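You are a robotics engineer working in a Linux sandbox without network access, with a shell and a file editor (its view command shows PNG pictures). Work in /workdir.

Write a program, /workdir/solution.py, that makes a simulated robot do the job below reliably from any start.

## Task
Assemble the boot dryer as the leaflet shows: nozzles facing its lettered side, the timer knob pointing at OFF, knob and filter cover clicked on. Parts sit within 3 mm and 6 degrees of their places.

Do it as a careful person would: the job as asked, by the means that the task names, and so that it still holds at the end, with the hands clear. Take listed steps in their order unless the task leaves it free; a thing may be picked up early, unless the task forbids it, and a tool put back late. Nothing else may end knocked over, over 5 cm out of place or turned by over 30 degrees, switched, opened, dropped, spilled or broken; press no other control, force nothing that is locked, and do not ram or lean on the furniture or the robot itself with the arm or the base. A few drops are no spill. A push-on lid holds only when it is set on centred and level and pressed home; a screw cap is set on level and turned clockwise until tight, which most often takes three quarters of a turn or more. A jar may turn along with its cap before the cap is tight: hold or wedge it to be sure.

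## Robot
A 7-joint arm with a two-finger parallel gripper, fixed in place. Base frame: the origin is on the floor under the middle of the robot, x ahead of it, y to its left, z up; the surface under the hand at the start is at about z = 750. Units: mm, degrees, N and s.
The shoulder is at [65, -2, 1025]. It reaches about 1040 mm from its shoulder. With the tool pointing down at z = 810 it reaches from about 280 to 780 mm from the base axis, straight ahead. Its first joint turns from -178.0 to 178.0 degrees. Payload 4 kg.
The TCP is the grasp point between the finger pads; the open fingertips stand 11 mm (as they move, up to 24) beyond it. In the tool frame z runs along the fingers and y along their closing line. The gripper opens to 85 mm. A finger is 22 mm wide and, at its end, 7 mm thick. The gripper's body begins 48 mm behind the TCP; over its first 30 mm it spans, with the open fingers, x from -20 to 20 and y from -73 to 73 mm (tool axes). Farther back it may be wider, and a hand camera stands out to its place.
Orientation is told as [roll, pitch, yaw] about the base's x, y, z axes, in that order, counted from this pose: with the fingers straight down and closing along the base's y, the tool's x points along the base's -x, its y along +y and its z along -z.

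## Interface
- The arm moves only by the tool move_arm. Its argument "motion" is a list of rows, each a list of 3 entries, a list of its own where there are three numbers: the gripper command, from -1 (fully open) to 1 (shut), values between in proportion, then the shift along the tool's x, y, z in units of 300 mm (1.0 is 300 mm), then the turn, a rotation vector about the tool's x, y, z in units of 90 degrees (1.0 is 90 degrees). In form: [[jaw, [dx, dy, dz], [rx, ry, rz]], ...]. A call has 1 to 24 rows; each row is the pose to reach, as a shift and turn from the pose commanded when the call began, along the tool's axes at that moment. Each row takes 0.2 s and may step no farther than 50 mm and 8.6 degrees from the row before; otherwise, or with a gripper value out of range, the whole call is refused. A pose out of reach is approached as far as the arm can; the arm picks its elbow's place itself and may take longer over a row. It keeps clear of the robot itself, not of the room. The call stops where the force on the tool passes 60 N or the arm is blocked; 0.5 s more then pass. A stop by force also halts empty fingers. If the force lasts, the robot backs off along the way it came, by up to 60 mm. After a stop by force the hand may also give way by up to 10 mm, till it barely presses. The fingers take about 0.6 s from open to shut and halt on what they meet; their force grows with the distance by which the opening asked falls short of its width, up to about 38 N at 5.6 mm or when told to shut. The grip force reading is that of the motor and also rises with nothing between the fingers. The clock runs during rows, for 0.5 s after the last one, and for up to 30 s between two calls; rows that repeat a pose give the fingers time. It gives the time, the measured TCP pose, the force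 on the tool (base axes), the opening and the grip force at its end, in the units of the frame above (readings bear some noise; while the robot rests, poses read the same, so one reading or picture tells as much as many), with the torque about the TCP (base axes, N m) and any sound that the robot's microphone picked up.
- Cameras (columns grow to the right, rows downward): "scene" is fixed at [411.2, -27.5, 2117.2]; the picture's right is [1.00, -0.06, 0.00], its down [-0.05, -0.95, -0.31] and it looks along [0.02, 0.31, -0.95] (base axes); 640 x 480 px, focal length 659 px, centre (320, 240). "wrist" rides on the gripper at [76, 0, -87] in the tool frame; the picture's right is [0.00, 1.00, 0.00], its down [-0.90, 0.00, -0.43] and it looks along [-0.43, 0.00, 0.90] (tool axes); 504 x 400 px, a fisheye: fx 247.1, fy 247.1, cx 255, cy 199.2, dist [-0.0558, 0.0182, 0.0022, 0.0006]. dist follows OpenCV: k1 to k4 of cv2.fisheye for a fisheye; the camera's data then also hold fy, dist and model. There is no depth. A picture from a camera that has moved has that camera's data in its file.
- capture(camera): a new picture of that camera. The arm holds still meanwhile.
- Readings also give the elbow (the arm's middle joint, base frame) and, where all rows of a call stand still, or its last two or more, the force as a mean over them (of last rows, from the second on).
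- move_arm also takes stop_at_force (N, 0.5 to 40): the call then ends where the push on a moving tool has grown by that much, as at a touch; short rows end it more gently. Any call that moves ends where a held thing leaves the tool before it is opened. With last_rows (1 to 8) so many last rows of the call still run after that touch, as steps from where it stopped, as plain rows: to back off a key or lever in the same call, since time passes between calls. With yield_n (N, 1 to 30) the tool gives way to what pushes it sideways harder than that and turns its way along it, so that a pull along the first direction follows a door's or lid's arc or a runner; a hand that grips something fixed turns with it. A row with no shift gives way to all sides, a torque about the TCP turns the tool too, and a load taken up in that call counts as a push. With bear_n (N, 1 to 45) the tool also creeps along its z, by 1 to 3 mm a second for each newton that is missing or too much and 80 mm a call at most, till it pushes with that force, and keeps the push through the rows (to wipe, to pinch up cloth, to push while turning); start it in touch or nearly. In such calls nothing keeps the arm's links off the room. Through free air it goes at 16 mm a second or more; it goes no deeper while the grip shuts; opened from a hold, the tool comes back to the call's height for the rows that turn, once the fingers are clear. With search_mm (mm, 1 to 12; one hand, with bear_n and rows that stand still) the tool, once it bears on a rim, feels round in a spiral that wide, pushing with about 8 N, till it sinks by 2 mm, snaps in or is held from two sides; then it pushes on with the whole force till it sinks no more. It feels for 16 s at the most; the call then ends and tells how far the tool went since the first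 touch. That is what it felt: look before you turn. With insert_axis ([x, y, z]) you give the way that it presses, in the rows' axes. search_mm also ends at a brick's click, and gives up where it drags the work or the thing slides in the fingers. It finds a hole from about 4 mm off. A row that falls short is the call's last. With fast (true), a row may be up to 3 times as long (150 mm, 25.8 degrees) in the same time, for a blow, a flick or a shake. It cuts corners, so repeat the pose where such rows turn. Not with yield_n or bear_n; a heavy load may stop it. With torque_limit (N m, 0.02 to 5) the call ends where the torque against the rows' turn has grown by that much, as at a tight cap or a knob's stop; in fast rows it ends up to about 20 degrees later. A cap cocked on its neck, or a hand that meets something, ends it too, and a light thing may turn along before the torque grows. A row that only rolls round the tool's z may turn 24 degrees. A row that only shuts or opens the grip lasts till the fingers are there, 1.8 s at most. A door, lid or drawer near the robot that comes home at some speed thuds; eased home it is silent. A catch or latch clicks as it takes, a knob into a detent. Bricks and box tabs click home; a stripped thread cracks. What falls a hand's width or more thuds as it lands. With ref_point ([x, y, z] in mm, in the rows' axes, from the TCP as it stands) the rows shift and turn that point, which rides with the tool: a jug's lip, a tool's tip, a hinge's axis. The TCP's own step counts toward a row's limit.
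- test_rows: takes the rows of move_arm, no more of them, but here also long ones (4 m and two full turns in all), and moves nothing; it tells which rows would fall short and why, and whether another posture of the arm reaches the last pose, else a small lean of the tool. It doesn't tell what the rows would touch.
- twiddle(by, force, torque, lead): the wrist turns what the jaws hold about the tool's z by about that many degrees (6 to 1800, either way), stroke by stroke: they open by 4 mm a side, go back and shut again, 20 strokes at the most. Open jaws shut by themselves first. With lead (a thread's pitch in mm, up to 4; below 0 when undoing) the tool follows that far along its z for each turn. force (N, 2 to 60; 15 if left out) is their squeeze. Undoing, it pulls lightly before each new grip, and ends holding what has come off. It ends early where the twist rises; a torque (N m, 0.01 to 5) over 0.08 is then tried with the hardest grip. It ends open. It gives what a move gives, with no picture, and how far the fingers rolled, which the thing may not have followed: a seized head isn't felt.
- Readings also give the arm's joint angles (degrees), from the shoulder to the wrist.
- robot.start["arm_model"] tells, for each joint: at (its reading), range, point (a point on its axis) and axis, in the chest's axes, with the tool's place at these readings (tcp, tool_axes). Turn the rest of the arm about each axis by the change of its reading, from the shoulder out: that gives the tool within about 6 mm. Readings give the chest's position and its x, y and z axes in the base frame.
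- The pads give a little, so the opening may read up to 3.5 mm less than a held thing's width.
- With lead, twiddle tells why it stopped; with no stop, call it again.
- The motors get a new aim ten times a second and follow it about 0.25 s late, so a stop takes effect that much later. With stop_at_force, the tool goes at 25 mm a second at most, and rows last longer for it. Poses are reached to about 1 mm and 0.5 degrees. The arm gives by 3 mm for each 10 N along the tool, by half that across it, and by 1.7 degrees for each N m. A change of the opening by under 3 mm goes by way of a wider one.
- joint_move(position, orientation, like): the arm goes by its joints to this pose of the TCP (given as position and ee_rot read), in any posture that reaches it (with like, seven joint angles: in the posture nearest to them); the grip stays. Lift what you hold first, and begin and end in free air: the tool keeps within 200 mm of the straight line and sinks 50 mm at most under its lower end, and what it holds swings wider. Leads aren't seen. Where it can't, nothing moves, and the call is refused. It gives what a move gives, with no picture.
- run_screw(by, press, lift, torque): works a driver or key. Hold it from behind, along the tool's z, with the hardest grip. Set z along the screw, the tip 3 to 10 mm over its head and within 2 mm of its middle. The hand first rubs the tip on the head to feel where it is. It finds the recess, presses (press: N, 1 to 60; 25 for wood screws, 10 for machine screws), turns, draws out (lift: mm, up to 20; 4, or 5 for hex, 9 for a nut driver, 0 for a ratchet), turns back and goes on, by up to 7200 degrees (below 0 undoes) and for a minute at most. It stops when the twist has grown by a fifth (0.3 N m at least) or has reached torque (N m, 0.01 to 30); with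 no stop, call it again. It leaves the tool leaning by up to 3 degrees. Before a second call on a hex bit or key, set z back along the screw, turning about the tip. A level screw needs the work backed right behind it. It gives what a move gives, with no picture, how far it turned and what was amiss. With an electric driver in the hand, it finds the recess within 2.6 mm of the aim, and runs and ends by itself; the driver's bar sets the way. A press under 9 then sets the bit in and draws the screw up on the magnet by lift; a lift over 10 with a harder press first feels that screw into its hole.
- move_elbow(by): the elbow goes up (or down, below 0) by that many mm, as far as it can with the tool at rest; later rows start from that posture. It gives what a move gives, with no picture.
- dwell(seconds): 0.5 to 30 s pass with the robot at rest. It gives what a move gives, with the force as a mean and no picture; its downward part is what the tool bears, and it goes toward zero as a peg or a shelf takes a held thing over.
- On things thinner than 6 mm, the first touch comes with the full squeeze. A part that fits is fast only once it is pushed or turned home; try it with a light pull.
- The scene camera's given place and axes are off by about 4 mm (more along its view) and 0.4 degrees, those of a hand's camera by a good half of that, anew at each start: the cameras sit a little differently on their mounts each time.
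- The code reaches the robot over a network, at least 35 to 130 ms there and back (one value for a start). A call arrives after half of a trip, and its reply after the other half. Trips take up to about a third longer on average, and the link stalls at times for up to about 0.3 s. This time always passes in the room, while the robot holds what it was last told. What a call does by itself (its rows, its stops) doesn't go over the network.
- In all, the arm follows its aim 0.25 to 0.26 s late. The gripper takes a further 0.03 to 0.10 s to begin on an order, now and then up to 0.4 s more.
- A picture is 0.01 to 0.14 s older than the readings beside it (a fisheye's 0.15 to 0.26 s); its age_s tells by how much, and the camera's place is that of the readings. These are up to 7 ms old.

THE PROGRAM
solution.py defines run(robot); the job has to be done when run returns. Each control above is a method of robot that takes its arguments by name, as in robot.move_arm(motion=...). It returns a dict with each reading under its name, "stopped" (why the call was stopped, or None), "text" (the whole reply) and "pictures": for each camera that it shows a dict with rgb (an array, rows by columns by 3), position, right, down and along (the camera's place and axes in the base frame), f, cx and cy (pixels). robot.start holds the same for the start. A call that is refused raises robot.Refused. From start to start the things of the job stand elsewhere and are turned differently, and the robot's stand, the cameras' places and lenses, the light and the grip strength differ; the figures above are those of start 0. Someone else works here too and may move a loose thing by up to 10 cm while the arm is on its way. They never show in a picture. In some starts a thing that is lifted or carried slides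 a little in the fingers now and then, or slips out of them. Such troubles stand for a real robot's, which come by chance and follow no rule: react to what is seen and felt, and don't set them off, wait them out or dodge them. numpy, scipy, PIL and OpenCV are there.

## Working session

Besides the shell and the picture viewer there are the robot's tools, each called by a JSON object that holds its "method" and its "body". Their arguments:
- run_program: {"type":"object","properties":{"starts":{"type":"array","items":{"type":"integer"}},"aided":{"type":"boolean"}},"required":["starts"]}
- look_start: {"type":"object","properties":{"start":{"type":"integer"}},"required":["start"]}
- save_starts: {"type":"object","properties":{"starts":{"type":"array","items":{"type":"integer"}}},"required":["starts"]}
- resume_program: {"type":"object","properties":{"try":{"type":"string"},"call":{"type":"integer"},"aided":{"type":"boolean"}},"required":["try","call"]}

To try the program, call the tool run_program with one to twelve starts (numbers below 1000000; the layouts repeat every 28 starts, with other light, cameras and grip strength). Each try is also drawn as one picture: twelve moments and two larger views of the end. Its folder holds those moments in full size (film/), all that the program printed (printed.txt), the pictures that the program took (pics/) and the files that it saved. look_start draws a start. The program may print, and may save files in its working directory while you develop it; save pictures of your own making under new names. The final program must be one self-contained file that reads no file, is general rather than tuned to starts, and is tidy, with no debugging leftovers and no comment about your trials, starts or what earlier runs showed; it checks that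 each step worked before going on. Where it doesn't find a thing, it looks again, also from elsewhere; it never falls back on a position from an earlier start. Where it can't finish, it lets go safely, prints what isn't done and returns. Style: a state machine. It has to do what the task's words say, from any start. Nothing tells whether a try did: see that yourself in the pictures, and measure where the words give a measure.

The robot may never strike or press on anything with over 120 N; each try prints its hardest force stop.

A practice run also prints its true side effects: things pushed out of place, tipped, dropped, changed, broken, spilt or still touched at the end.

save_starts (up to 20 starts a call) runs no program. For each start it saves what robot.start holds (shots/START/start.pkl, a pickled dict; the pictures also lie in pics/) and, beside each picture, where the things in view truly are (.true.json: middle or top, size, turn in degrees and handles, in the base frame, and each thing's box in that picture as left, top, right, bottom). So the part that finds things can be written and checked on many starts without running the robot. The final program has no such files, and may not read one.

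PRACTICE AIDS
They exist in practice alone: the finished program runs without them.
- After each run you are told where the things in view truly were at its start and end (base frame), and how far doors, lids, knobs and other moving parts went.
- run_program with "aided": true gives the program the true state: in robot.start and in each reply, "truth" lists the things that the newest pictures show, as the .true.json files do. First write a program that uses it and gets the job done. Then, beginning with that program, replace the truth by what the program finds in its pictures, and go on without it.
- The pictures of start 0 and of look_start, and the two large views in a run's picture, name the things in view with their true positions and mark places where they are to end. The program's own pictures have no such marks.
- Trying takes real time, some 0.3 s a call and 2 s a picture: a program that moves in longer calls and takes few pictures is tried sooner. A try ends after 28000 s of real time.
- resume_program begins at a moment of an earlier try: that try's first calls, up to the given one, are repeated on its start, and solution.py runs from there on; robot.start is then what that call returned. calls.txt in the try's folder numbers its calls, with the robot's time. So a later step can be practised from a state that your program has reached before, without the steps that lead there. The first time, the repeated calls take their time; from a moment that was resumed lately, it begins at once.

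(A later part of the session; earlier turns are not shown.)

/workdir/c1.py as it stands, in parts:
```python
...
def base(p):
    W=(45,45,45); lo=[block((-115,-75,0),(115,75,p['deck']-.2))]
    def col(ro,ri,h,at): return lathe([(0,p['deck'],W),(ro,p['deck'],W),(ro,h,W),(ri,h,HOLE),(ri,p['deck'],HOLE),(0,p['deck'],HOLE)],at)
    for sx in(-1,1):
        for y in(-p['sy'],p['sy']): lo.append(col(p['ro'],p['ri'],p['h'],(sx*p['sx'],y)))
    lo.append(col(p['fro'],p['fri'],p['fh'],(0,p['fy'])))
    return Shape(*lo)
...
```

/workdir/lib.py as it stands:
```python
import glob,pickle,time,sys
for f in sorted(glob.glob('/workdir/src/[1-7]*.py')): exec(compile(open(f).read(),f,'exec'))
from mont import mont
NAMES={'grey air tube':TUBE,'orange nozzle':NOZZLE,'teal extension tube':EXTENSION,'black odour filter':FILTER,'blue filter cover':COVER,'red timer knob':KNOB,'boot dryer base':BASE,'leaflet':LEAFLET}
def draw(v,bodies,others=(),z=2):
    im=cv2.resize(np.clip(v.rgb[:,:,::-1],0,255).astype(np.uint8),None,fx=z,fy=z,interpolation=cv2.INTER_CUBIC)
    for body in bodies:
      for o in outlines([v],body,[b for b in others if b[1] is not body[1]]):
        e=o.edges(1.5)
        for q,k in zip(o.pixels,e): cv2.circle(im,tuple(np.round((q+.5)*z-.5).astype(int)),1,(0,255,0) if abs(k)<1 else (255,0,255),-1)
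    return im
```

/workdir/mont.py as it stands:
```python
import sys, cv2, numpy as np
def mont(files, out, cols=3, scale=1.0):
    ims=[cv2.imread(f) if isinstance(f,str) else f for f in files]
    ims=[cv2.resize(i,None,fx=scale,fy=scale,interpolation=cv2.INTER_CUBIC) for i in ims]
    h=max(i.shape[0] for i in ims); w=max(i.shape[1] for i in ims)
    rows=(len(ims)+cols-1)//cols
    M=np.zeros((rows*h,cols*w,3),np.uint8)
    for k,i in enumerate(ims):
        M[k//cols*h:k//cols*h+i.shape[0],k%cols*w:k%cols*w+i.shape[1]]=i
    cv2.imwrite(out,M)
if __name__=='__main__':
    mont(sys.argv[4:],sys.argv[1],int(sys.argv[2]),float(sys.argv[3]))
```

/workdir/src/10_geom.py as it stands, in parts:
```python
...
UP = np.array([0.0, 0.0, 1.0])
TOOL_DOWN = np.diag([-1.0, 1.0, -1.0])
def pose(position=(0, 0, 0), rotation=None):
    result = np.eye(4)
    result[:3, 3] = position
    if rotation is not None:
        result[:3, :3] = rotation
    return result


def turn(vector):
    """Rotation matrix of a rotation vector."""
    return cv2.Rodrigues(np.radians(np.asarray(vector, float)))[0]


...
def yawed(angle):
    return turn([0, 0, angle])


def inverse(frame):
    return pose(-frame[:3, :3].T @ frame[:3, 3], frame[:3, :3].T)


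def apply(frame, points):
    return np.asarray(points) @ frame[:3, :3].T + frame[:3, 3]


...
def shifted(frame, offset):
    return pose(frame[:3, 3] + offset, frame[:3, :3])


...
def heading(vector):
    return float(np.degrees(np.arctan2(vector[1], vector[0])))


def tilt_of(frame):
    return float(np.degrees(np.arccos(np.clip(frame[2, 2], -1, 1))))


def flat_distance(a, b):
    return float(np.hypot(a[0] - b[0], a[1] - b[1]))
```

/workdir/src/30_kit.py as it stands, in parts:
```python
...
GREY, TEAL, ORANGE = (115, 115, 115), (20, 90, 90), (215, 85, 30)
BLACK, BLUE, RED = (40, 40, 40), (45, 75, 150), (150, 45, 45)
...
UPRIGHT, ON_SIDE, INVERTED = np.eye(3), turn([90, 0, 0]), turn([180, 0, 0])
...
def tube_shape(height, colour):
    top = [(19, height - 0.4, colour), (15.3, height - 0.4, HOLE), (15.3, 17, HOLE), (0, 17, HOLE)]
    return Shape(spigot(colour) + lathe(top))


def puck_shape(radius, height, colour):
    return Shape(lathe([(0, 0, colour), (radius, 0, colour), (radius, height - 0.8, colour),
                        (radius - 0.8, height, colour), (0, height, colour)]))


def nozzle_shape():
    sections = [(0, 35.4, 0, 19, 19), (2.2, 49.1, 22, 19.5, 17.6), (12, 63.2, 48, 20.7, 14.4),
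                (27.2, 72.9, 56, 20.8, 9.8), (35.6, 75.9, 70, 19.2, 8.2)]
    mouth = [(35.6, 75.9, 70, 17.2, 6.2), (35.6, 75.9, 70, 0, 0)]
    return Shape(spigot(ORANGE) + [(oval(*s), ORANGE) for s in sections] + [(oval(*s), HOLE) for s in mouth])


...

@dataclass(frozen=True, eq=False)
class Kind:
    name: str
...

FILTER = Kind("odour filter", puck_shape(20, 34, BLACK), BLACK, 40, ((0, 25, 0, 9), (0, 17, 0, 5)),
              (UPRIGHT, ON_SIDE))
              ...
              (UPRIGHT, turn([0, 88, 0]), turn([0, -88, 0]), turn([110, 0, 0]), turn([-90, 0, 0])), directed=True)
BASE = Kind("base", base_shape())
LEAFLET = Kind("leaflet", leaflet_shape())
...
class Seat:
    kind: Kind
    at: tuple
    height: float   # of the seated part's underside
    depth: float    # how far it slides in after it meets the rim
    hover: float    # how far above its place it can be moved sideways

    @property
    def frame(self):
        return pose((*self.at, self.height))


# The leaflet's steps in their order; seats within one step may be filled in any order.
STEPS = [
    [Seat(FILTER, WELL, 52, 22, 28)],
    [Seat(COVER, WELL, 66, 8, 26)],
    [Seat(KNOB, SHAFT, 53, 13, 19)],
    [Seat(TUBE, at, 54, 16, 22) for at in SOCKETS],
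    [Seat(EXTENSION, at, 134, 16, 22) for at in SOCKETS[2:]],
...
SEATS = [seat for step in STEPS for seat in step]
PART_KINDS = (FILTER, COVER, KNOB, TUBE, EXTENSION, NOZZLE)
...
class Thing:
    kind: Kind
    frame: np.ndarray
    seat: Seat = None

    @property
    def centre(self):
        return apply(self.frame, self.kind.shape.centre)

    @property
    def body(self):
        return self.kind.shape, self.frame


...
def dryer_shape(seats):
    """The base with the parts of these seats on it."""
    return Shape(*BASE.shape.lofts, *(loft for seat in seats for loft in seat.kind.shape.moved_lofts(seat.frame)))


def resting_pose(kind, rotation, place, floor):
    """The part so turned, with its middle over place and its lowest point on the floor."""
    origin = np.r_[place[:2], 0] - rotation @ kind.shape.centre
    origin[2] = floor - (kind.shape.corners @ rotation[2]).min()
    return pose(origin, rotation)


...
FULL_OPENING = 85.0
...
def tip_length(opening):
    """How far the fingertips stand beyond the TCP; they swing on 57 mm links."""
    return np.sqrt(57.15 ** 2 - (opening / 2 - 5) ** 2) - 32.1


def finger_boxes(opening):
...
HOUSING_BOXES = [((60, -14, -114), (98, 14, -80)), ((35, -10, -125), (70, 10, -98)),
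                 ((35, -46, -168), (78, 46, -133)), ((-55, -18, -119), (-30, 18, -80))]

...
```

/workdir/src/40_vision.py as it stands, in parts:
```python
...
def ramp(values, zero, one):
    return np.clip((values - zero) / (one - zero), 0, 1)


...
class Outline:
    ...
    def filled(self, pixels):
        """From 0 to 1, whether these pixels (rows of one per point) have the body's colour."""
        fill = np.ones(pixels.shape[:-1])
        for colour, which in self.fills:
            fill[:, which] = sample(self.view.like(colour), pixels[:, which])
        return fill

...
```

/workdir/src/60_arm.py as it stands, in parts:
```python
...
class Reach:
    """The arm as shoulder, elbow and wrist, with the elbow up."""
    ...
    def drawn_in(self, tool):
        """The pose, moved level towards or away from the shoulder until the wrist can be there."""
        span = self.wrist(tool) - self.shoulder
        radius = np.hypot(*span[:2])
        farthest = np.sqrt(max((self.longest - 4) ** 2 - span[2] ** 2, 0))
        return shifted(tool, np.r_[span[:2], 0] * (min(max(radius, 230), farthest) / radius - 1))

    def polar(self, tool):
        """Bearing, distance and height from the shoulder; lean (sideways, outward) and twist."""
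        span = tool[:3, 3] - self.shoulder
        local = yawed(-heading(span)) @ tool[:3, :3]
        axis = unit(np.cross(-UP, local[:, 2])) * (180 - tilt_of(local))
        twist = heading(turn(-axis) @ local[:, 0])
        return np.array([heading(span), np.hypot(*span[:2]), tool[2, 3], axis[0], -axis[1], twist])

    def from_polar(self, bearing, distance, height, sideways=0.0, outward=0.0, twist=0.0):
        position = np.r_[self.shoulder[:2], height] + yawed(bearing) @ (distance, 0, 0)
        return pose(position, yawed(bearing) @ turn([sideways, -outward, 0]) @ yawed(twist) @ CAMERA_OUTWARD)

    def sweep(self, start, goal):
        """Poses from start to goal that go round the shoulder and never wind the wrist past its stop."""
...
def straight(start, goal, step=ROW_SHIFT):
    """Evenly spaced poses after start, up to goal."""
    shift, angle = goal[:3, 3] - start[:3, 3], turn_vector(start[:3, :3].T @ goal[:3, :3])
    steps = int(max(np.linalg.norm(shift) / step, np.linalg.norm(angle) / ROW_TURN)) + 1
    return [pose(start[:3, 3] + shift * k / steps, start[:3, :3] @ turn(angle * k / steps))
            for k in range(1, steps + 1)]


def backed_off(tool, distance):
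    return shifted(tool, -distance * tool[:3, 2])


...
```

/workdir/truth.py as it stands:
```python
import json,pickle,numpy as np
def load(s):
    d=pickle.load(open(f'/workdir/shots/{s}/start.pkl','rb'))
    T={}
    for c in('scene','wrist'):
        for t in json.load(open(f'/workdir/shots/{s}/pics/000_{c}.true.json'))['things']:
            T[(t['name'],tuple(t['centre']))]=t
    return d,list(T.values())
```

```bash
cd /workdir && python - <<'EOF'
p='src/30_kit.py'; s=open(p).read()
a=s.index('FILTER = Kind('); b=s.index('BASE = Kind(')
s=s[:a]+'''FILTER = Kind("odour filter", puck_shape(20, 34, BLACK), BLACK, 40, ((0, 26, 0, 9), (0, 26, 0, 4), (0, 17, 0, 5)),
              (UPRIGHT, ON_SIDE))
COVER = Kind("filter cover", puck_shape(28.5, 24, BLUE), BLUE, 57, ((0, 14, 0, 9), (0, 14, 0, 5), (0, 13, 0, 2)),
             (UPRIGHT, ON_SIDE, INVERTED), clicks=True)
KNOB = Kind("timer knob", puck_shape(16, 18, RED), RED, 32, ((0, 11, 0, 7), (0, 11, 0, 4), (0, 12, 0, 1)),
            (UPRIGHT, ON_SIDE, INVERTED), directed=True, clicks=True)
TUBE = Kind("air tube", tube_shape(96, GREY), GREY, 38, ((0, 76, 0, 15), (0, 62, 0, 9)),
            (UPRIGHT, ON_SIDE, INVERTED))
EXTENSION = Kind("extension tube", tube_shape(66, TEAL), TEAL, 38, ((0, 47, 0, 15), (0, 42, 0, 8)),
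                 (UPRIGHT, ON_SIDE, INVERTED))
NOZZLE = Kind("nozzle", nozzle_shape(), ORANGE, 40, ((2, 48, 0, 16), (2.2, 49, 22, 8), (0, 28, 0, 6)),
              (UPRIGHT, turn([0, 88, 0]), turn([0, -88, 0]), turn([110, 0, 0]), turn([-90, 0, 0])), directed=True)
'''+s[b:]
s=s.replace('''    frame: np.ndarray
    seat: Seat = None
''','''    frame: np.ndarray
    aim_known: bool = True      # false for a knob whose pointer has not been read
''')
s=s.replace('''    @property
    def body(self):''','''    @property
    def upright(self):
        return tilt_of(self.frame) < 10

    @property
    def body(self):''')
s=s.replace('''                 ((35, -46, -168), (78, 46, -133)), ((-55, -18, -119), (-30, 18, -80))]''','''                 ((35, -46, -168), (78, 46, -133)), ((-55, -18, -119), (-30, 18, -80)),
                 ((-39, -39, -135), (39, 39, -98)), ((-45, -45, -360), (45, 45, -135))]''')
open(p,'w').write(s)
EOF
cat > src/70_plan.py <<'EOF'
# ----------------------------------------------------------------------------
# Planning: grasps, places to put a part, and ways between them.
# ----------------------------------------------------------------------------

LEAST_GAP, AMPLE_GAP = 2.5, 14.0
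MOST_LEAN = 72.0
PARTS_TOP = 100.0       # no loose part stands taller
LOOK_HEIGHT = 25.0      # above a seat's hover height, for the first look at it
NO_WAY = np.inf


@dataclass
class Scene:
    """What is known of the table."""
    base: np.ndarray = None
    leaflet: np.ndarray = None
    loose: list = field(default_factory=list)
    filled: list = field(default_factory=list)
    clutter: np.ndarray = field(default_factory=lambda: np.zeros((0, 3)))
    free_spots: list = field(default_factory=list)

    @property
    def floor(self):
        return self.base[2, 3]

    @property
    def dryer(self):
        return dryer_shape(tuple(self.filled)), self.base

    def bodies(self, without=None):
        leaflet = [] if self.leaflet is None else [(LEAFLET.shape, self.leaflet)]
        return [self.dryer, *leaflet, *(part.body for part in self.loose if part is not without)]

    def open_seats(self):
        """The empty seats of the first unfinished step."""
        remaining = ([seat for seat in step if seat not in self.filled] for step in STEPS)
        return next((seats for seats in remaining if seats), [])

    def missing(self, kind):
        needed = sum(seat.kind is kind for seat in SEATS if seat not in self.filled)
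        return needed - sum(part.kind is kind for part in self.loose)


def box_gap(points, low, high, limit=40.0):
    """The distance from some boxes to the nearest of the points, up to limit."""
    points = points[np.all((points > low.min(0) - limit) & (points < high.max(0) + limit), 1)]
    outside = np.maximum(np.maximum(low[:, None] - points, points - high[:, None]), 0)
    return float(np.sqrt(np.min(np.sum(outside ** 2, -1), initial=limit ** 2)))


@lru_cache(maxsize=32)
def hand_boxes(opening):
    boxes = np.array(finger_boxes(opening) + HOUSING_BOXES, float)
    return boxes[:, 0], boxes[:, 1]


def hand_gap(tool, opening, points):
    return box_gap(apply(inverse(tool), points), *hand_boxes(round(opening)), AMPLE_GAP)


def hand_bottom(tool, opening):
    low, high = hand_boxes(round(opening))
    return tool[2, 3] + np.minimum(low * tool[2, :3], high * tool[2, :3]).sum(1).min()


@lru_cache(maxsize=None)
def grasps(kind):
    """Tool poses in the part's frame with the pads flat on its sides, and a cost for each."""
    tools, costs = [], []
    for (rank, hold), roll, lean in itertools.product(enumerate(kind.holds), range(0, 360, 15), range(-180, 180, 10)):
        ahead, height, tilt, overshoot = hold
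        section = pose((0, -ahead, height), turn([tilt, 0, 0]) @ yawed(roll) @ turn([0, lean, 0]) @ TOOL_DOWN)
        askew = kind is NOZZLE and roll % 180 != 90
        if not (askew and rank == 0):
            tools.append(backed_off(section, tip_length(kind.width) - overshoot))
            costs.append(0.5 * rank + 2.0 * askew)
    return np.array(tools), np.array(costs)


@dataclass
class Transfer:
    """A plan to take a part to a seat, or to a place on the table if seat is None."""
    part: Thing
    grip: np.ndarray        # the part's pose in the tool frame
    opening: float          # of the fingers as they come down around it
    release: np.ndarray     # the tool's pose when the part is in its place
    seat: Seat
    cost: float

    @property
    def pick(self):
        return self.part.frame @ inverse(self.grip)


class Planner:
    """Plans the handling of one part (or none) among the other things as they stand now."""

    def __init__(self, reach, scene, part=None):
        self.reach, self.scene, self.part = reach, scene, part
        self.points = np.vstack([apply(frame, shape.cloud) for shape, frame in scene.bodies(part)])
        self._places, self._onward = {}, {}

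    def gap(self, tool, opening):
        """How far the hand and forearm are from other things; below 0 if the pose cannot be taken."""
        posture = self.reach.posture(tool)
        if posture is None or hand_bottom(tool, opening) < self.scene.floor + LEAST_GAP:
            return -1.0
        wrist = self.reach.wrist(tool)
        high = self.points[self.points[:, 2] > min(wrist[2], posture[1][2]) - 70] - wrist
        forearm = posture[1] - wrist
        beside = high - np.clip(high @ forearm / (forearm @ forearm), 0, 1)[:, None] * forearm
        return min(hand_gap(tool, opening, self.points), np.linalg.norm(beside, axis=1).min(initial=999) - 55)

    def strain(self, tool):
        """The cost of a pose by its lean and by how near it takes the arm to its limits."""
        posture = self.reach.posture(tool)
        lean = 180 - tilt_of(tool)
        if posture is None or lean > MOST_LEAN:
            return NO_WAY
        bend, twist = posture[0][3], abs(posture[0][6])
        return ((lean / 30) ** 2 + 2 * max(0, -tool[2, 0]) + ramp(bend, 35, 15) + ramp(bend, 130, 142)
                + 0.2 * (twist / 180) ** 2 + ramp(twist, 140, 170))

    def crowding(self, tools, opening):
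        """The cost of the tightest of these poses."""
        least = AMPLE_GAP
        for tool in tools:
            least = min(least, self.gap(tool, opening))
            if least < LEAST_GAP:
                return NO_WAY
        return 3 * ramp(least, AMPLE_GAP, LEAST_GAP) ** 2

    def standoff(self, tool):
        """The pose behind a grasp from which the hand looks, clear above the loose parts."""
        rise = self.scene.floor + PARTS_TOP + 12 - hand_bottom(tool, FULL_OPENING)
        return backed_off(tool, np.clip(rise / -tool[2, 2], 70, 125))

    def pick_cost(self, part, tool):
        """The cost of a grasp, and the opening with which to come down."""
        own = apply(part.frame, part.kind.shape.cloud)
        if hand_gap(tool, part.kind.width + 6, own) < 0.5:
            return NO_WAY, 0
        way_in = [tool, *straight(tool, self.standoff(tool), 30)]
        options = []
        for spare, cost in ((24, 0), (12, 1)):
            opening = min(part.kind.width + spare, FULL_OPENING)
            if min(hand_gap(step, opening, own) for step in way_in[:3]) >= LEAST_GAP:
                cost += self.crowding(way_in, opening) + self.crowding([shifted(tool, 35 * UP)], part.kind.width)
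                options.append((cost + 6 * ramp(hand_gap(tool, opening, self.scene.clutter), 6, 0), opening))
                if options[-1][0] < 1:
                    break
        return min(options, default=(NO_WAY, 0))

    def let_go_height(self, kind, tool, seat):
        """How far above its place the part has to be let go for the fingers' sake; None if too far."""
        most = 0 if seat is None or kind.clicks else seat.depth - 8
        heights = (h for h in np.arange(0, most + 1, 2) if self.gap(shifted(tool, h * UP), kind.width) >= LEAST_GAP)
        return next(heights, None)

    def place_cost(self, kind, tool, seat):
        height = self.let_go_height(kind, tool, seat)
        if height is None:
            return NO_WAY
        tool = shifted(tool, height * UP)
        above = (seat.hover if seat else 0) + LOOK_HEIGHT - height
        way_out = [tool, *straight(tool, backed_off(tool, 60), 30)]
        return (height / 10 + self.crowding(way_out, kind.width + 12)
                + self.crowding(straight(tool, shifted(tool, above * UP), 25), kind.width))

    def best_place(self, kind, grip, targets):
        """(cost, tool pose, seat) for putting a part so held at one of the targets: (pose, seat) pairs."""
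        options = []
        for frame, seat in targets:
            spins = range(0, 360, 15) if not kind.directed and tilt_of(frame) < 1 else [0]
            for spin in spins:
                tool = frame @ pose(rotation=yawed(spin)) @ inverse(grip)
                options.append((self.strain(tool), tool, seat))
        best = NO_WAY, None, None
        for cost, tool, seat in sorted(options, key=lambda option: option[0]):
            if cost >= best[0]:
                break
            cost += self.place_cost(kind, tool, seat)
            if cost < best[0]:
                best = cost, tool, seat
        return best

    def transfer(self, part, targets):
        """The best way to take the part to one of the targets in one go, or None."""
        kind, (tools, costs) = part.kind, grasps(part.kind)
        upward = [frame[2, :3] @ tools[:, :3, 2].T for frame in (part.frame, targets[0][0])]
        usable = np.flatnonzero(np.max(upward, 0) < -np.cos(np.radians(MOST_LEAN)))
        ranked = sorted((costs[k] + self.strain(part.frame @ tools[k]), k) for k in usable)
        any_spin = not kind.directed and tilt_of(targets[0][0]) < 1
        best, places = None, {}
        for cost, k in ranked:
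            bound = best.cost if best else NO_WAY
            if cost >= bound:
                break
            grip = inverse(tools[k])
            key = tuple(grip[:3, 2:].round(2).flat) if any_spin else k
            if key not in places:
                places[key] = self.best_place(kind, grip, targets)
            placing, release, seat = places[key]
            if cost + placing < bound:
                picking, opening = self.pick_cost(part, part.frame @ tools[k])
                if cost + placing + picking < bound:
                    best = Transfer(part, grip, opening, release, seat, cost + placing + picking)
        return best

    def seat_targets(self, seats):
        return [(self.scene.base @ seat.frame, seat) for seat in seats]

    @cached_property
    def spots(self):
        """A few free places on the table within easy reach."""
        low = self.points[:, :2]
        rated = [(min(np.linalg.norm(low - spot[:2], axis=1).min(), 130)
                  - 0.25 * max(abs(flat_distance(spot, self.reach.shoulder) - 500) - 50, 0), k)
                 for k, spot in enumerate(self.scene.free_spots)]
        chosen = []
        for rating, k in sorted(rated, reverse=True):
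            spot = self.scene.free_spots[k]
            if rating > 20 and len(chosen) < 2 and all(flat_distance(spot, other) > 120 for other in chosen):
                chosen.append(spot)
        return chosen

    @cached_property
    def stopovers(self):
        """Resting poses at the free places, upright ones first."""
        kind = self.part.kind
        rests = [rest for rest in kind.rests[:3] if rest is not INVERTED]
        return [Thing(kind, resting_pose(kind, yawed(angle) @ rest, spot, self.scene.floor),
                      self.part.aim_known or rest is UPRIGHT)
                for rest in rests for spot in self.spots
                for angle in (range(0, 360, 30) if kind.directed or rest is not UPRIGHT else [0])]

    def first_move(self, part, seats, stops):
        """The first transfer of a way to one of the seats that sets the part down so many times."""
        if stops == 0:
            ready = part.aim_known or part.upright
            return self.transfer(part, self.seat_targets(seats)) if ready else None
        for stopover in self.stopovers:
            move = self.transfer(part, [(stopover.frame, None)])
            if move:
                if (stopover, stops) not in self._onward:
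                    self._onward[stopover, stops] = self.first_move(stopover, seats, stops - 1)
                if self._onward[stopover, stops]:
                    return move
        return None

    def climb(self, tool, height):
        """Poses from tool up to height: straight up, and drawn in where the reach ends."""
        top = shifted(tool, max(height - tool[2, 3], 0) * UP)
        return [self.reach.drawn_in(step) for step in straight(tool, top, 30)]

    def route(self, start, goal, opening, grip=None):
        """A clear way up, across and down, with the part in the hand if its grip is given; or None."""
        def bottom(tool):
            held = [] if grip is None else [apply(tool @ grip, self.part.kind.shape.corners)[:, 2].min()]
            return min(hand_bottom(tool, opening), *held, np.inf)

        def clear(tool, margin):
            upright = min(flat_distance(tool[:3, 3], end[:3, 3]) for end in (start, goal)) < 1
            if grip is not None and not upright:
                corners = self.part.kind.shape.corners
                if box_gap(apply(inverse(tool @ grip), self.points), corners.min(0)[None], corners.max(0)[None]) < margin:
                    return False
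            return self.gap(tool, opening) >= margin

        hang = max(tool[2, 3] - bottom(tool) for tool in (start, goal))
        over_dryer = self.scene.floor + max(self.scene.dryer[0].corners[:, 2].max(), PARTS_TOP) + 25 + hang
        heights = [over_dryer, over_dryer + 50, self.points[:, 2].max() + 30 + hang, over_dryer - 50]
        if flat_distance(start[:3, 3], goal[:3, 3]) < 60:
            heights.insert(0, max(start[2, 3], goal[2, 3]))
        margins = [min(self.gap(end, opening) - 1, 1.0) for end in (start, goal)]
        for height in heights:
            up, down = self.climb(start, height), self.climb(goal, height)[::-1]
            across = self.reach.sweep(up[-1], down[0])
            if (all(clear(tool, margins[0]) for tool in up) and all(clear(tool, margins[1]) for tool in down)
                    and all(clear(tool, AMPLE_GAP - 2) for tool in across[:-1])):
                return [*up, up[-1], *across, *down, goal]
        return None


EOF
cat > t6.py <<'EOF'
from lib import *
from truth import load
np.set_printoptions(suppress=True,linewidth=200)
def scene_of(s):
    d,T=load(s); sc=Scene(); R=Reach(d)
    b=[t for t in T if 'base' in t['name']][0]; sc.base=pose([*b['centre'][:2],750],yawed(b['yaw']))
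    for t in T:
        k=NAMES.get(t['name'])
        if k in PART_KINDS:
            f=pose([*t['centre'][:2],750],yawed(t['yaw']))
            sc.loose.append(Thing(k,f@pose([0,9.5,0]) if k is NOZZLE else f))
    az=heading(sc.base[:3,3]-R.shoulder); sc.leaflet=pose(sc.base[:3,3],yawed(az-90))@pose([0,290,0])
    for p in sc.loose:
        while np.linalg.norm(apply(sc.leaflet,LEAFLET.shape.cloud)[:,:2]-p.frame[:2,3],axis=1).min()<45: sc.leaflet=sc.leaflet@pose([0,10,0])
    sc.free_spots=[p.frame[:3,3].copy() for p in sc.loose]
    return sc,R
if __name__=='__main__':
  for s in map(int,sys.argv[1:]):
    sc,R=scene_of(s); t=time.time(); line=''; tool=R.from_polar(heading(sc.base[:3,3]-R.shoulder),450,1060,0,25,0)
    while sc.open_seats():
        seats=sc.open_seats(); kind=seats[0].kind
        seats=[max(seats,key=lambda q:flat_distance(apply(sc.base,q.frame[:3,3]),R.shoulder))]
        parts=sorted([p for p in sc.loose if p.kind is kind],key=lambda p:-flat_distance(p.centre,R.shoulder))
        if not parts: sc.filled.append(seats[0]); line+=' ?'; continue
        m=None
        for stops in (0,1):
            for p in parts:
                P=Planner(R,sc,p); m=P.first_move(p,seats,stops)
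                if m: break
            if m: break
        if not m: line+=' FAIL-'+kind.name; sc.loose.remove(parts[0]); sc.filled.append(seats[0]); continue
        r1=Planner(R,sc).route(tool,P.standoff(m.pick),m.opening); r2=P.route(m.pick,shifted(m.release,UP*((m.seat.hover if m.seat else 0)+LOOK_HEIGHT)),kind.width,m.grip)
        line+=' %s%s:%.1f/%d'%(kind.name.split()[-1][:3],'' if m.seat else '(STAGE)',m.cost,180-tilt_of(m.pick))+('' if r1 else '!R1')+('' if r2 else '!R2')
        tool=backed_off(m.release,60)
        if m.seat: sc.loose.remove(p); sc.filled.append(m.seat)
        else: p.frame=m.release@m.grip
    print(s,line,'%.0fs'%(time.time()-t),flush=True)
EOF
export OMP_NUM_THREADS=1; (python t6.py $(seq 0 13) > /tmp/a.txt 2>&1 & python t6.py $(seq 14 27) > /tmp/b.txt 2>&1; wait); cat /tmp/a.txt /tmp/b.txt
```

```text
0  fil:2.3/0 cov:0.9/0 kno:1.0/0 tub:0.2/10 tub:0.2/10 tub:0.0/0 tub:0.0/0 tub:0.0/0 tub:0.0/0 noz:0.0/0 noz:1.4/2 noz:0.0/0 noz:0.0/0 9s
1  fil:2.3/0 cov:0.9/0 kno:0.9/0 tub:0.9/20 tub:0.2/10 tub:0.0/0 tub:0.0/0 tub:0.0/0 tub:0.0/0 noz:0.0/0 noz:1.8/19 noz:0.9/12 noz:0.1/0 9s
2  fil:2.3/0 cov:1.0/0 kno:0.9/0 tub:0.0/0 tub:0.0/0 tub:0.0/0 tub:0.0/0 tub:0.9/20 tub:0.0/0 noz:0.1/0 noz:0.1/0 noz:0.1/0 noz:0.1/0 8s
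3  fil:2.4/0 cov:0.9/0 kno:1.0/0 tub:0.9/20 tub:0.0/0 tub:0.0/0 tub:0.0/0 tub:0.4/0 tub:0.0/0 noz:0.2/0 noz:1.0/0 noz:0.2/0 noz:0.0/0 9s
4  fil:2.3/0 cov:0.9/0 kno:1.0/0 tub:0.6/10 tub:0.5/10 tub:0.2/0 tub:0.0/0 tub:1.0/10 tub:0.0/0 noz:0.0/0 noz:0.0/0 noz:0.8/12 noz:1.4/2 9s
5  fil:2.3/0 cov:1.0/0 kno:0.9/0 tub:0.0/0 tub:0.0/0 tub:0.0/0 tub:0.0/0 tub:0.2/10 tub:0.0/0 noz:0.7/0 noz:0.4/0 noz:0.9/12 noz:0.0/0 8s
6  fil:2.3/0 cov:0.9/0 kno:0.9/0 tub:0.9/19 tub:1.7/10 tub:0.0/0 tub:0.0/0 tub:0.0/0 tub:0.0/0 noz:0.1/0 noz:1.0/0 noz:0.9/0 noz:0.1/0 8s
7  fil:2.5/10 cov:1.2/10 kno:1.0/0 tub:0.9/19 tub:0.2/10 tub:0.2/10 tub:0.0/0 tub:0.9/20 tub:0.3/10 noz:0.9/12 noz:0.5/1 noz:12.6/59 noz:0.9/12 7s
8  fil:2.3/0 cov:0.9/0 kno:1.0/0 tub:0.0/0 tub:0.0/0 tub:0.0/0 tub:0.0/0 tub:0.0/0 tub:0.0/0 noz:0.5/0 noz:0.0/0 noz:1.5/12 noz:1.0/0 7s
9  fil:2.3/0 cov:0.9/0 kno:1.3/0 tub:1.6/19 tub:0.0/0 tub:0.0/0 tub:0.0/0 tub:0.0/0 tub:0.0/0 noz:0.4/0 noz:0.1/0 noz:0.2/0 noz:0.8/0 7s
10  fil:2.5/10 cov:1.2/10 kno:0.9/0 tub:0.9/20 tub:0.4/10 tub:0.0/0 tub:0.0/0 tub:0.9/19 tub:0.2/10 noz:0.7/0 noz:1.0/0 noz(STAGE):2.1/30 noz:16.5/70 noz:1.0/12 9s
11  fil:2.3/0 cov:0.9/0 kno:1.1/0 tub:0.2/10 tub:0.2/10 tub:0.0/0 tub:0.0/0 tub:0.2/10 tub:0.0/0 noz:0.0/0 noz:0.1/0 noz:0.0/0 noz:0.0/0 7s
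12  fil:2.4/0 cov:0.9/0 kno:0.9/0 tub:2.0/30 tub:0.9/19 tub:0.2/10 tub:0.0/0 tub:0.2/10 tub:0.1/0 noz:0.9/12 noz:0.0/0 noz:1.0/12 noz:0.8/12 6s
13  fil:2.3/0 cov:1.0/0 kno:0.9/0 tub:0.7/10 tub:0.0/0 tub:0.0/0 tub:0.0/0 tub:0.4/10 tub:0.0/0 noz:0.0/0 noz:0.1/0 noz:0.1/0 noz:0.3/0 6s
14  fil:2.5/10 cov:1.2/10 kno:0.9/0 tub:0.9/19 tub:0.2/10 tub:0.0/0 tub:0.0/0 tub:0.9/19 tub:0.3/10 noz:0.5/0 noz:0.4/0 noz(STAGE):0.9/20 noz:11.4/62 noz(STAGE):0.1/0 noz:16.7/70 17s
15  fil:2.3/0 cov:0.9/0 kno:1.0/0 tub:0.2/10 tub:0.0/0 tub:0.0/0 tub:0.0/0 tub:0.0/0 tub:0.0/0 noz:0.0/0 noz:0.0/0 noz:0.1/0 noz:1.1/0 8s
16  fil:2.3/0 cov:0.9/0 kno:0.9/0 tub:0.4/10 tub:0.2/10 tub:0.0/0 tub:0.0/0 tub:0.9/19 tub:0.0/0 noz:0.0/0 noz:0.5/0 noz:0.5/0 noz:0.1/0 8s
17  fil:2.5/10 cov:1.3/10 kno:0.9/0 tub:5.6/50 tub:0.2/10 tub:0.0/0 tub:0.0/0 tub:0.9/19 tub:0.2/10 noz:0.8/12 noz:0.4/0 noz(STAGE):0.1/0 noz:9.9/56 noz:0.9/12 14s
18  fil:2.3/0 cov:0.9/0 kno:1.0/0 tub:0.9/20 tub:0.2/10 tub:0.0/0 tub:0.0/0 tub:3.6/20 tub:0.0/0 noz:0.0/0 noz:0.0/0 noz:0.9/12 noz:0.0/0 8s
19  fil:2.4/0 cov:1.6/10 kno:1.0/0 tub:0.2/10 tub:0.0/0 tub:0.0/0 tub:0.0/0 tub:0.0/0 tub:0.1/0 noz:0.7/0 noz:0.0/0 noz:0.1/0 noz:1.7/12 9s
20  fil:2.5/10 cov:1.3/10 kno:1.0/0 tub:0.9/19 tub:0.2/10 tub:0.2/10 tub:0.0/0 tub:0.9/19 tub:0.9/19 noz:0.8/12 noz:0.8/0 noz:12.2/59!R1 noz(STAGE):0.2/0 noz:12.6/59!R1 7s
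21  fil:2.3/0 cov:0.9/0 kno:1.0/0 tub:3.6/40 tub:0.0/0 tub:0.0/0 tub:0.0/0 tub:0.2/10 tub:0.2/10 noz:4.1/19 noz:1.1/7 noz:7.7/36 noz(STAGE):4.4/28 noz:0.1/0!R1 10s
22  fil:2.3/0 cov:1.0/0 kno:0.9/0 tub:0.4/10 tub:0.2/10 tub:0.2/10 tub:0.0/0 tub:0.0/0 tub:0.0/0 noz:0.1/0 noz:0.0/0 noz:0.0/0 noz:0.1/0 7s
23  fil:2.3/0 cov:0.9/0 kno:0.9/0 tub:0.2/10 tub:0.2/0 tub:0.0/0 tub:0.0/0 tub:1.1/19 tub:0.2/10 noz:0.4/0 noz:0.1/0 noz:0.9/12 noz:0.9/12 6s
24  fil:2.3/0 cov:1.3/0 kno:0.9/0 tub:0.1/0 tub:0.0/0 tub:0.0/0 tub:0.0/0 tub:0.0/0 tub:0.0/0 noz:0.1/0 noz:0.1/0 noz:0.9/12 noz:0.1/0 7s
25  fil:2.3/0 cov:0.9/0 kno:1.0/0 tub:0.2/10 tub:0.0/0 tub:0.0/0 tub:0.0/0 tub:0.2/10 tub:0.0/0 noz:0.0/0 noz:0.0/0 noz:0.8/12 noz:0.0/0 6s
26  fil:2.3/0 cov:1.0/0 kno:0.9/0 tub:3.1/30 tub:0.0/0 tub:0.0/0 tub:0.0/0 tub:0.8/10 tub:0.0/0 noz:0.0/0 noz:1.0/0 noz:0.8/12 noz:1.2/12 5s
27  fil:2.3/0 cov:0.9/0 kno:1.1/0 tub:0.2/10 tub:0.0/0 tub:0.0/0 tub:0.0/0 tub:0.9/19 tub:0.0/0 noz:0.8/12 noz:0.0/0 noz:2.9/5 noz:0.9/0 7s
```

```bash
cd /workdir && cat > t7.py <<'EOF'
from t6 import *
sc,R=scene_of(20); sc.filled=SEATS[:11]; sc.loose=[p for p in sc.loose if p.kind is NOZZLE][:1]
P=Planner(R,sc,sc.loose[0]); tools,costs=grasps(NOZZLE)
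for seat in SEATS[11:]:
  f=sc.base@seat.frame; print(flat_distance(f[:3,3],R.shoulder))
  for k in range(72):
    t=f@tools[k]
    if 180-tilt_of(t)<=70: print(k,R.polar(t).round(),round(P.strain(t),1),[round(P.gap(x,40),1) for x in (t,shifted(t,UP*47),backed_off(t,60))],np.linalg.norm(R.wrist(t)-R.shoulder).round())
EOF
python t7.py | head -34
```

```text
774.3002472216073
11 [ 66. 766. 984. -24.  66. 160.] inf [-1.0, -1.0, -1.0] 508.0
12 [ 66. 767. 986. -21.  56. 160.] inf [-1.0, 14.0, 14.0] 537.0
13 [ 66. 767. 987. -17.  47. 160.] 4.4 [6.9, 14.0, 14.0] 574.0
14 [ 66. 768. 987. -14.  37. 160.] 3.2 [13.1, 14.0, 14.0] 619.0
15 [ 66. 769. 988. -10.  28. 160.] 2.4 [13.4, 14.0, 14.0] 668.0
16 [ 66. 770. 989.  -7.  19. 160.] 2.3 [13.8, -1.0, 14.0] 719.0
17 [ 66. 771. 989.  -3.   9. 160.] inf [-1.0, -1.0, -1.0] 770.0
18 [ 66. 772. 989.   0.   0. 160.] inf [-1.0, -1.0, -1.0] 819.0
19 [ 66. 774. 989.   3.  -9. 160.] inf [-1.0, -1.0, -1.0] 867.0
20 [ 66. 775. 989.   7. -19. 160.] inf [-1.0, -1.0, -1.0] 911.0
21 [ 66. 776. 988.  10. -28. 160.] inf [-1.0, -1.0, -1.0] 951.0
22 [ 66. 777. 987.  14. -38. 160.] inf [-1.0, -1.0, -1.0] 986.0
23 [ 66. 777. 987.  17. -47. 160.] inf [-1.0, -1.0, -1.0] 1016.0
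24 [ 66. 778. 986.  21. -56. 160.] inf [-1.0, -1.0, -1.0] 1040.0
25 [ 66. 779. 984.  24. -66. 160.] inf [-1.0, -1.0, -1.0] 1059.0
47 [ 66. 779. 984.  24. -66. -20.] inf [-1.0, -1.0, -1.0] 1059.0
48 [ 66. 778. 986.  21. -56. -20.] inf [-1.0, -1.0, -1.0] 1040.0
49 [ 66. 777. 987.  17. -47. -20.] inf [-1.0, -1.0, -1.0] 1016.0
50 [ 66. 777. 987.  14. -38. -20.] inf [-1.0, -1.0, -1.0] 986.0
51 [ 66. 776. 988.  10. -28. -20.] inf [-1.0, -1.0, -1.0] 951.0
52 [ 66. 775. 989.   7. -19. -20.] inf [-1.0, -1.0, -1.0] 911.0
53 [ 66. 774. 989.   3.  -9. -20.] inf [-1.0, -1.0, -1.0] 867.0
54 [ 66. 772. 989.   0.   0. -20.] inf [-1.0, -1.0, -1.0] 819.0
55 [ 66. 771. 989.  -3.   9. -20.] inf [-1.0, -1.0, -1.0] 770.0
56 [ 66. 770. 989.  -7.  19. -20.] 1.0 [13.8, -1.0, 14.0] 719.0
57 [ 66. 769. 988. -10.  28. -20.] 1.0 [13.4, 14.0, 14.0] 668.0
58 [ 66. 768. 987. -14.  37. -20.] 1.8 [13.1, 14.0, 14.0] 619.0
59 [ 66. 767. 987. -17.  47. -20.] 2.8 [13.7, 14.0, 14.0] 574.0
60 [ 66. 767. 986. -21.  56. -20.] inf [-1.0, 14.0, 14.0] 537.0
61 [ 66. 766. 984. -24.  66. -20.] inf [-1.0, -1.0, -1.0] 508.0
734.4875589504919
11 [ 55. 726. 984. -10.  69. 171.] inf [-1.0, -1.0, -1.0] 445.0
12 [ 55. 726. 986.  -9.  59. 171.] inf [-1.0, -1.0, -1.0] 477.0
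```

```bash
cd /workdir && python - <<'EOF'
p='src/70_plan.py'; s=open(p).read()
s=s.replace('''    def transfer(self, part, targets):
        """The best way to take the part to one of the targets in one go, or None."""''','''    def transfer(self, part, targets, bound=NO_WAY):
        """The best way to take the part to one of the targets in one go, or None if all cost over bound."""''')
s=s.replace('''            bound = best.cost if best else NO_WAY
''','''            bound = best.cost if best else bound
''')
s=s.replace("def first_move(self, part, seats, stops):","def first_move(self, part, seats, stops, bound):")
s=s.replace("self.seat_targets(seats)) if ready","self.seat_targets(seats), bound) if ready")
s=s.replace("[(stopover.frame, None)])","[(stopover.frame, None)], bound)")
s=s.replace('''                if (stopover, stops) not in self._onward:
                    self._onward[stopover, stops] = self.first_move(stopover, seats, stops - 1)
                if self._onward[stopover, stops]:
''','''                if (stopover, stops, bound) not in self._onward:
                    self._onward[stopover, stops, bound] = self.first_move(stopover, seats, stops - 1, bound)
                if self._onward[stopover, stops, bound]:
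''')
s=s.replace("self._places, self._onward = {}, {}","self._onward = {}")
s+='''def plan_next(reach, scene, parts, seats):
    """The next transfer for one of the parts: easy ways come before awkward ones, short before long."""
    planners = [Planner(reach, scene, part) for part in parts]
    for stops, bound in ((0, 4.5), (1, 4.5), (0, 9), (1, 9), (2, 9), (0, NO_WAY), (1, NO_WAY), (2, NO_WAY)):
        for planner in planners:
            move = planner.first_move(planner.part, seats, stops, bound)
            if move:
                return move
    return None


'''
open(p,'w').write(s)
p='t6.py'; s=open(p).read()
a=s.index("        m=None"); b=s.index("        if not m:")
s=s[:a]+"        m=plan_next(R,sc,parts,seats)\n"+s[b:]
s=s.replace("        r1=Pl","        p=m.part; P=Planner(R,sc,p)\n        r1=Pl").replace("tool=backed_off(m.release,60)","tool=P.standoff(m.release)")
open(p,'w').write(s)
EOF
export OMP_NUM_THREADS=1; (python t6.py 7 10 14 17 > /tmp/a.txt 2>&1 & python t6.py 20 21 18 26 > /tmp/b.txt 2>&1; wait); cat /tmp/a.txt /tmp/b.txt
```

```text
Still running in the background as job /tmp/bash_jobs.1000/5de6df2dfd43 (pid 2336).
```

```bash
cd /workdir && kill -- -$(cat /tmp/bash_jobs.1000/5de6df2dfd43/pid); cat /tmp/a.txt /tmp/b.txt; sed -i 's/    while sc.open_seats():/    while sc.open_seats() and len(line)<300:/' t6.py; export OMP_NUM_THREADS=1; timeout 200 python t6.py 21 14
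```

```text
7  fil:2.5/10 cov:1.2/10 kno:1.0/0 tub:0.9/19 tub:0.2/10 tub:0.2/10 tub:0.0/0 tub:0.9/20 tub:0.3/10 noz:0.9/12 noz:0.5/1 noz(STAGE):0.0/0 noz(STAGE):8.7/65!R1 noz:8.2/31 noz:0.8/12 140s
10  fil:2.5/10 cov:1.2/10 kno:0.9/0 tub:0.9/20 tub:0.4/10 tub:0.0/0 tub:0.0/0 tub:0.9/19 tub:0.2/10 noz:0.7/0 noz:1.0/0 noz(STAGE):2.5/20 noz(STAGE):8.7/65!R1 noz:8.9/28 noz:1.0/12 136s
20  fil:2.5/10 cov:1.3/10 kno:1.0/0 tub:0.9/19 tub:0.2/10 tub:0.2/10 tub:0.0/0 tub:0.9/19 tub:0.9/19 noz:0.8/12 noz:0.8/0 noz(STAGE):0.9/0 noz(STAGE):8.7/65 noz:8.8/28 noz(STAGE):0.0/0 noz(STAGE):8.7/65 noz:8.8/28 230s
21  fil:2.3/0 cov:0.9/0 kno:1.0/0 tub:3.6/40 tub:0.0/0 tub:0.0/0 tub:0.0/0 tub:0.2/10 tub:0.2/10 noz:4.1/19 noz:1.1/7 noz:7.7/36 noz(STAGE):4.4/28 noz:0.1/0 25s
18  fil:2.3/0 cov:0.9/0 kno:1.0/0 tub:0.9/20 tub:0.2/10 tub:0.0/0 tub:0.0/0 tub:3.6/20 tub:0.0/0 noz:0.0/0 noz:0.0/0 noz:0.9/12 noz:0.0/0 6s
26  fil:2.3/0 cov:1.0/0 kno:0.9/0 tub:3.1/30 tub:0.0/0 tub:0.0/0 tub:0.0/0 tub:0.8/10 tub:0.0/0 noz:0.0/0 noz:1.0/0 noz:0.8/12 noz:1.2/12 5s
21  fil:2.3/0 cov:0.9/0 kno:1.0/0 tub:3.6/40 tub:0.0/0 tub:0.0/0 tub:0.0/0 tub:0.2/10 tub:0.2/10 noz:4.1/19 noz:1.1/7 noz:7.7/36 noz(STAGE):4.4/28 noz:0.1/0 27s
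```

```bash
cd /workdir && python - <<'EOF'
p='src/30_kit.py'; s=open(p).read()
a=s.index('@dataclass(frozen=True, eq=False)\nclass Kind'); b=s.index('BASE = Kind(')
s=s[:a]+'''@dataclass(frozen=True)
class Hold:
    """A point of a part that the pads can take between them."""
    height: float
    overshoot: float            # how far the fingertips go past it
    ahead: float = 0.0
    tilt: float = 0.0           # of the part's cross-section there
    round: bool = True          # if not, the pads must be on the part's left and right


@dataclass(frozen=True, eq=False)
class Kind:
    name: str
    shape: Shape
    colour: tuple = None
    width: float = 0.0          # between the pads
    holds: tuple = ()           # the best first
    rests: tuple = (UPRIGHT, ON_SIDE, INVERTED)     # its ways to lie on the table
    directed: bool = False      # its turn about the vertical matters
    clicks: bool = False


FILTER = Kind("odour filter", puck_shape(20, 34, BLACK), BLACK, 40, (Hold(26, 9), Hold(26, 4), Hold(17, 5)),
              (UPRIGHT, ON_SIDE))
COVER = Kind("filter cover", puck_shape(28.5, 24, BLUE), BLUE, 57, (Hold(14, 9), Hold(14, 5), Hold(13, 2)),
             clicks=True)
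KNOB = Kind("timer knob", puck_shape(16, 18, RED), RED, 32, (Hold(11, 7), Hold(11, 4), Hold(12, 1)),
            directed=True, clicks=True)
TUBE = Kind("air tube", tube_shape(96, GREY), GREY, 38, (Hold(76, 15), Hold(62, 9)))
EXTENSION = Kind("extension tube", tube_shape(66, TEAL), TEAL, 38, (Hold(47, 15), Hold(42, 8)))
NOZZLE = Kind("nozzle", nozzle_shape(), ORANGE, 40,
              (Hold(48, 16, 2, round=False), Hold(60, 14, 10, round=False), Hold(49, 8, 2.2, 22), Hold(28, 6)),
              (UPRIGHT, turn([0, 88, 0]), turn([0, -88, 0]), turn([110, 0, 0]), turn([-90, 0, 0])), directed=True)
'''+s[b:]
open(p,'w').write(s)
p='src/70_plan.py'; s=open(p).read()
a=s.index('    tools, costs = [], []'); b=s.index('    return np.array(tools)')
s=s[:a]+'''    def fits(tool):
        return (hand_gap(tool, kind.width + 6, kind.shape.cloud) > 0.5 and
                all(hand_gap(backed_off(tool, back), kind.width + 12, kind.shape.cloud) > LEAST_GAP for back in (20, 40)))

    tools, costs = [], []
    for (rank, hold), lean in itertools.product(enumerate(kind.holds), range(-180, 180, 10)):
        section = pose((0, -hold.ahead, hold.height), turn([hold.tilt, 0, 0]))
        rolls = range(0, 360, 15) if hold.round else (90, 270)
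        around = [backed_off(section @ pose(rotation=yawed(roll) @ turn([0, lean, 0]) @ TOOL_DOWN),
                             tip_length(kind.width) - hold.overshoot) for roll in rolls]
        if kind is NOZZLE or fits(around[0]):
            for roll, tool in zip(rolls, around):
                if kind is not NOZZLE or fits(tool):
                    tools.append(tool)
                    costs.append(0.5 * rank + 1.5 * (kind is NOZZLE and roll % 180 != 90))
'''+s[b:]
a=s.index('        own = apply(part.frame'); b=s.index('        return min(options, default')
s=s[:a]+'''        way_in = [tool, *straight(tool, self.standoff(tool), 30)]
        options = []
        for spare, cost in ((24, 0), (12, 1)):
            opening = min(part.kind.width + spare, FULL_OPENING)
            cost += self.crowding(way_in, opening) + self.crowding([shifted(tool, 35 * UP)], part.kind.width)
            options.append((cost + 4 * ramp(hand_gap(tool, opening, self.scene.clutter), 6, 0), opening))
            if options[0][0] < 1:
                break
'''+s[b:]
s=s.replace("return min(options, default=(NO_WAY, 0))","return min(options)")
s=s.replace("for rest in kind.rests[:3] if rest","for rest in kind.rests[:3] if rest")
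open(p,'w').write(s)
EOF
export OMP_NUM_THREADS=1; (timeout 250 python t6.py 7 10 14 17 > /tmp/a.txt 2>&1 & timeout 250 python t6.py 20 21 24 2 > /tmp/b.txt 2>&1; wait); cat /tmp/a.txt /tmp/b.txt
```

```text
7  fil:2.5/10 cov:1.2/10 kno:1.0/0 tub:0.9/19 tub:0.2/10 tub:0.2/10 tub:0.0/0 tub:0.9/20 tub:0.3/10 noz:0.8/10 noz:0.5/0 noz:2.6/30!R2 noz:0.7/10 8s
10  fil:2.5/10 cov:1.2/10 kno:0.9/0 tub:0.9/20 tub:0.4/10 tub:0.0/0 tub:0.0/0 tub:0.9/19 tub:0.2/10 noz:0.7/0 noz:1.0/0 noz:1.5/19 noz(STAGE):2.6/30 noz:1.4/19 6s
14  fil:2.5/10 cov:1.2/10 kno:0.9/0 tub:0.9/19 tub:0.2/10 tub:0.0/0 tub:0.0/0 tub:0.9/19 tub:0.3/10 noz:0.5/0 noz:0.4/0 noz:1.5/20 noz(STAGE):1.5/20 noz:1.4/19 5s
17  fil:2.5/10 cov:1.3/10 kno:0.9/0 tub:0.9/19 tub:0.2/10 tub:0.0/0 tub:5.7/50 tub:0.9/19 tub:0.2/10 noz:0.7/10 noz:0.4/0 noz:1.5/19 noz:0.8/10 6s
20  fil:2.5/10 cov:1.3/10 kno:1.0/0 tub:0.9/19 tub:0.2/10 tub:0.2/10 tub:0.0/0 tub:0.9/19 tub:0.9/19 noz:0.7/10 noz:0.8/0 noz:2.6/30 noz:2.1/19 7s
21  fil:2.3/0 cov:0.9/0 kno:1.0/0 tub:3.6/40 tub:0.0/0 tub:0.0/0 tub:0.0/0 tub:0.2/10 tub:0.2/10 noz:3.0/30 noz:1.5/10 noz:3.6/19 noz:0.0/0 8s
24  fil:2.3/0 cov:1.3/0 kno:0.9/0 tub:0.1/0 tub:0.0/0 tub:0.0/0 tub:0.0/0 tub:0.0/0 tub:0.0/0 noz:0.1/0 noz:0.1/0 noz:1.4/12 noz:0.1/0 8s
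2  fil:2.3/0 cov:1.0/0 kno:0.9/0 tub:0.0/0 tub:0.0/0 tub:0.0/0 tub:0.0/0 tub:0.9/20 tub:0.0/0 noz:0.1/0 noz:0.1/0 noz:0.1/0 noz:0.1/0 7s
```

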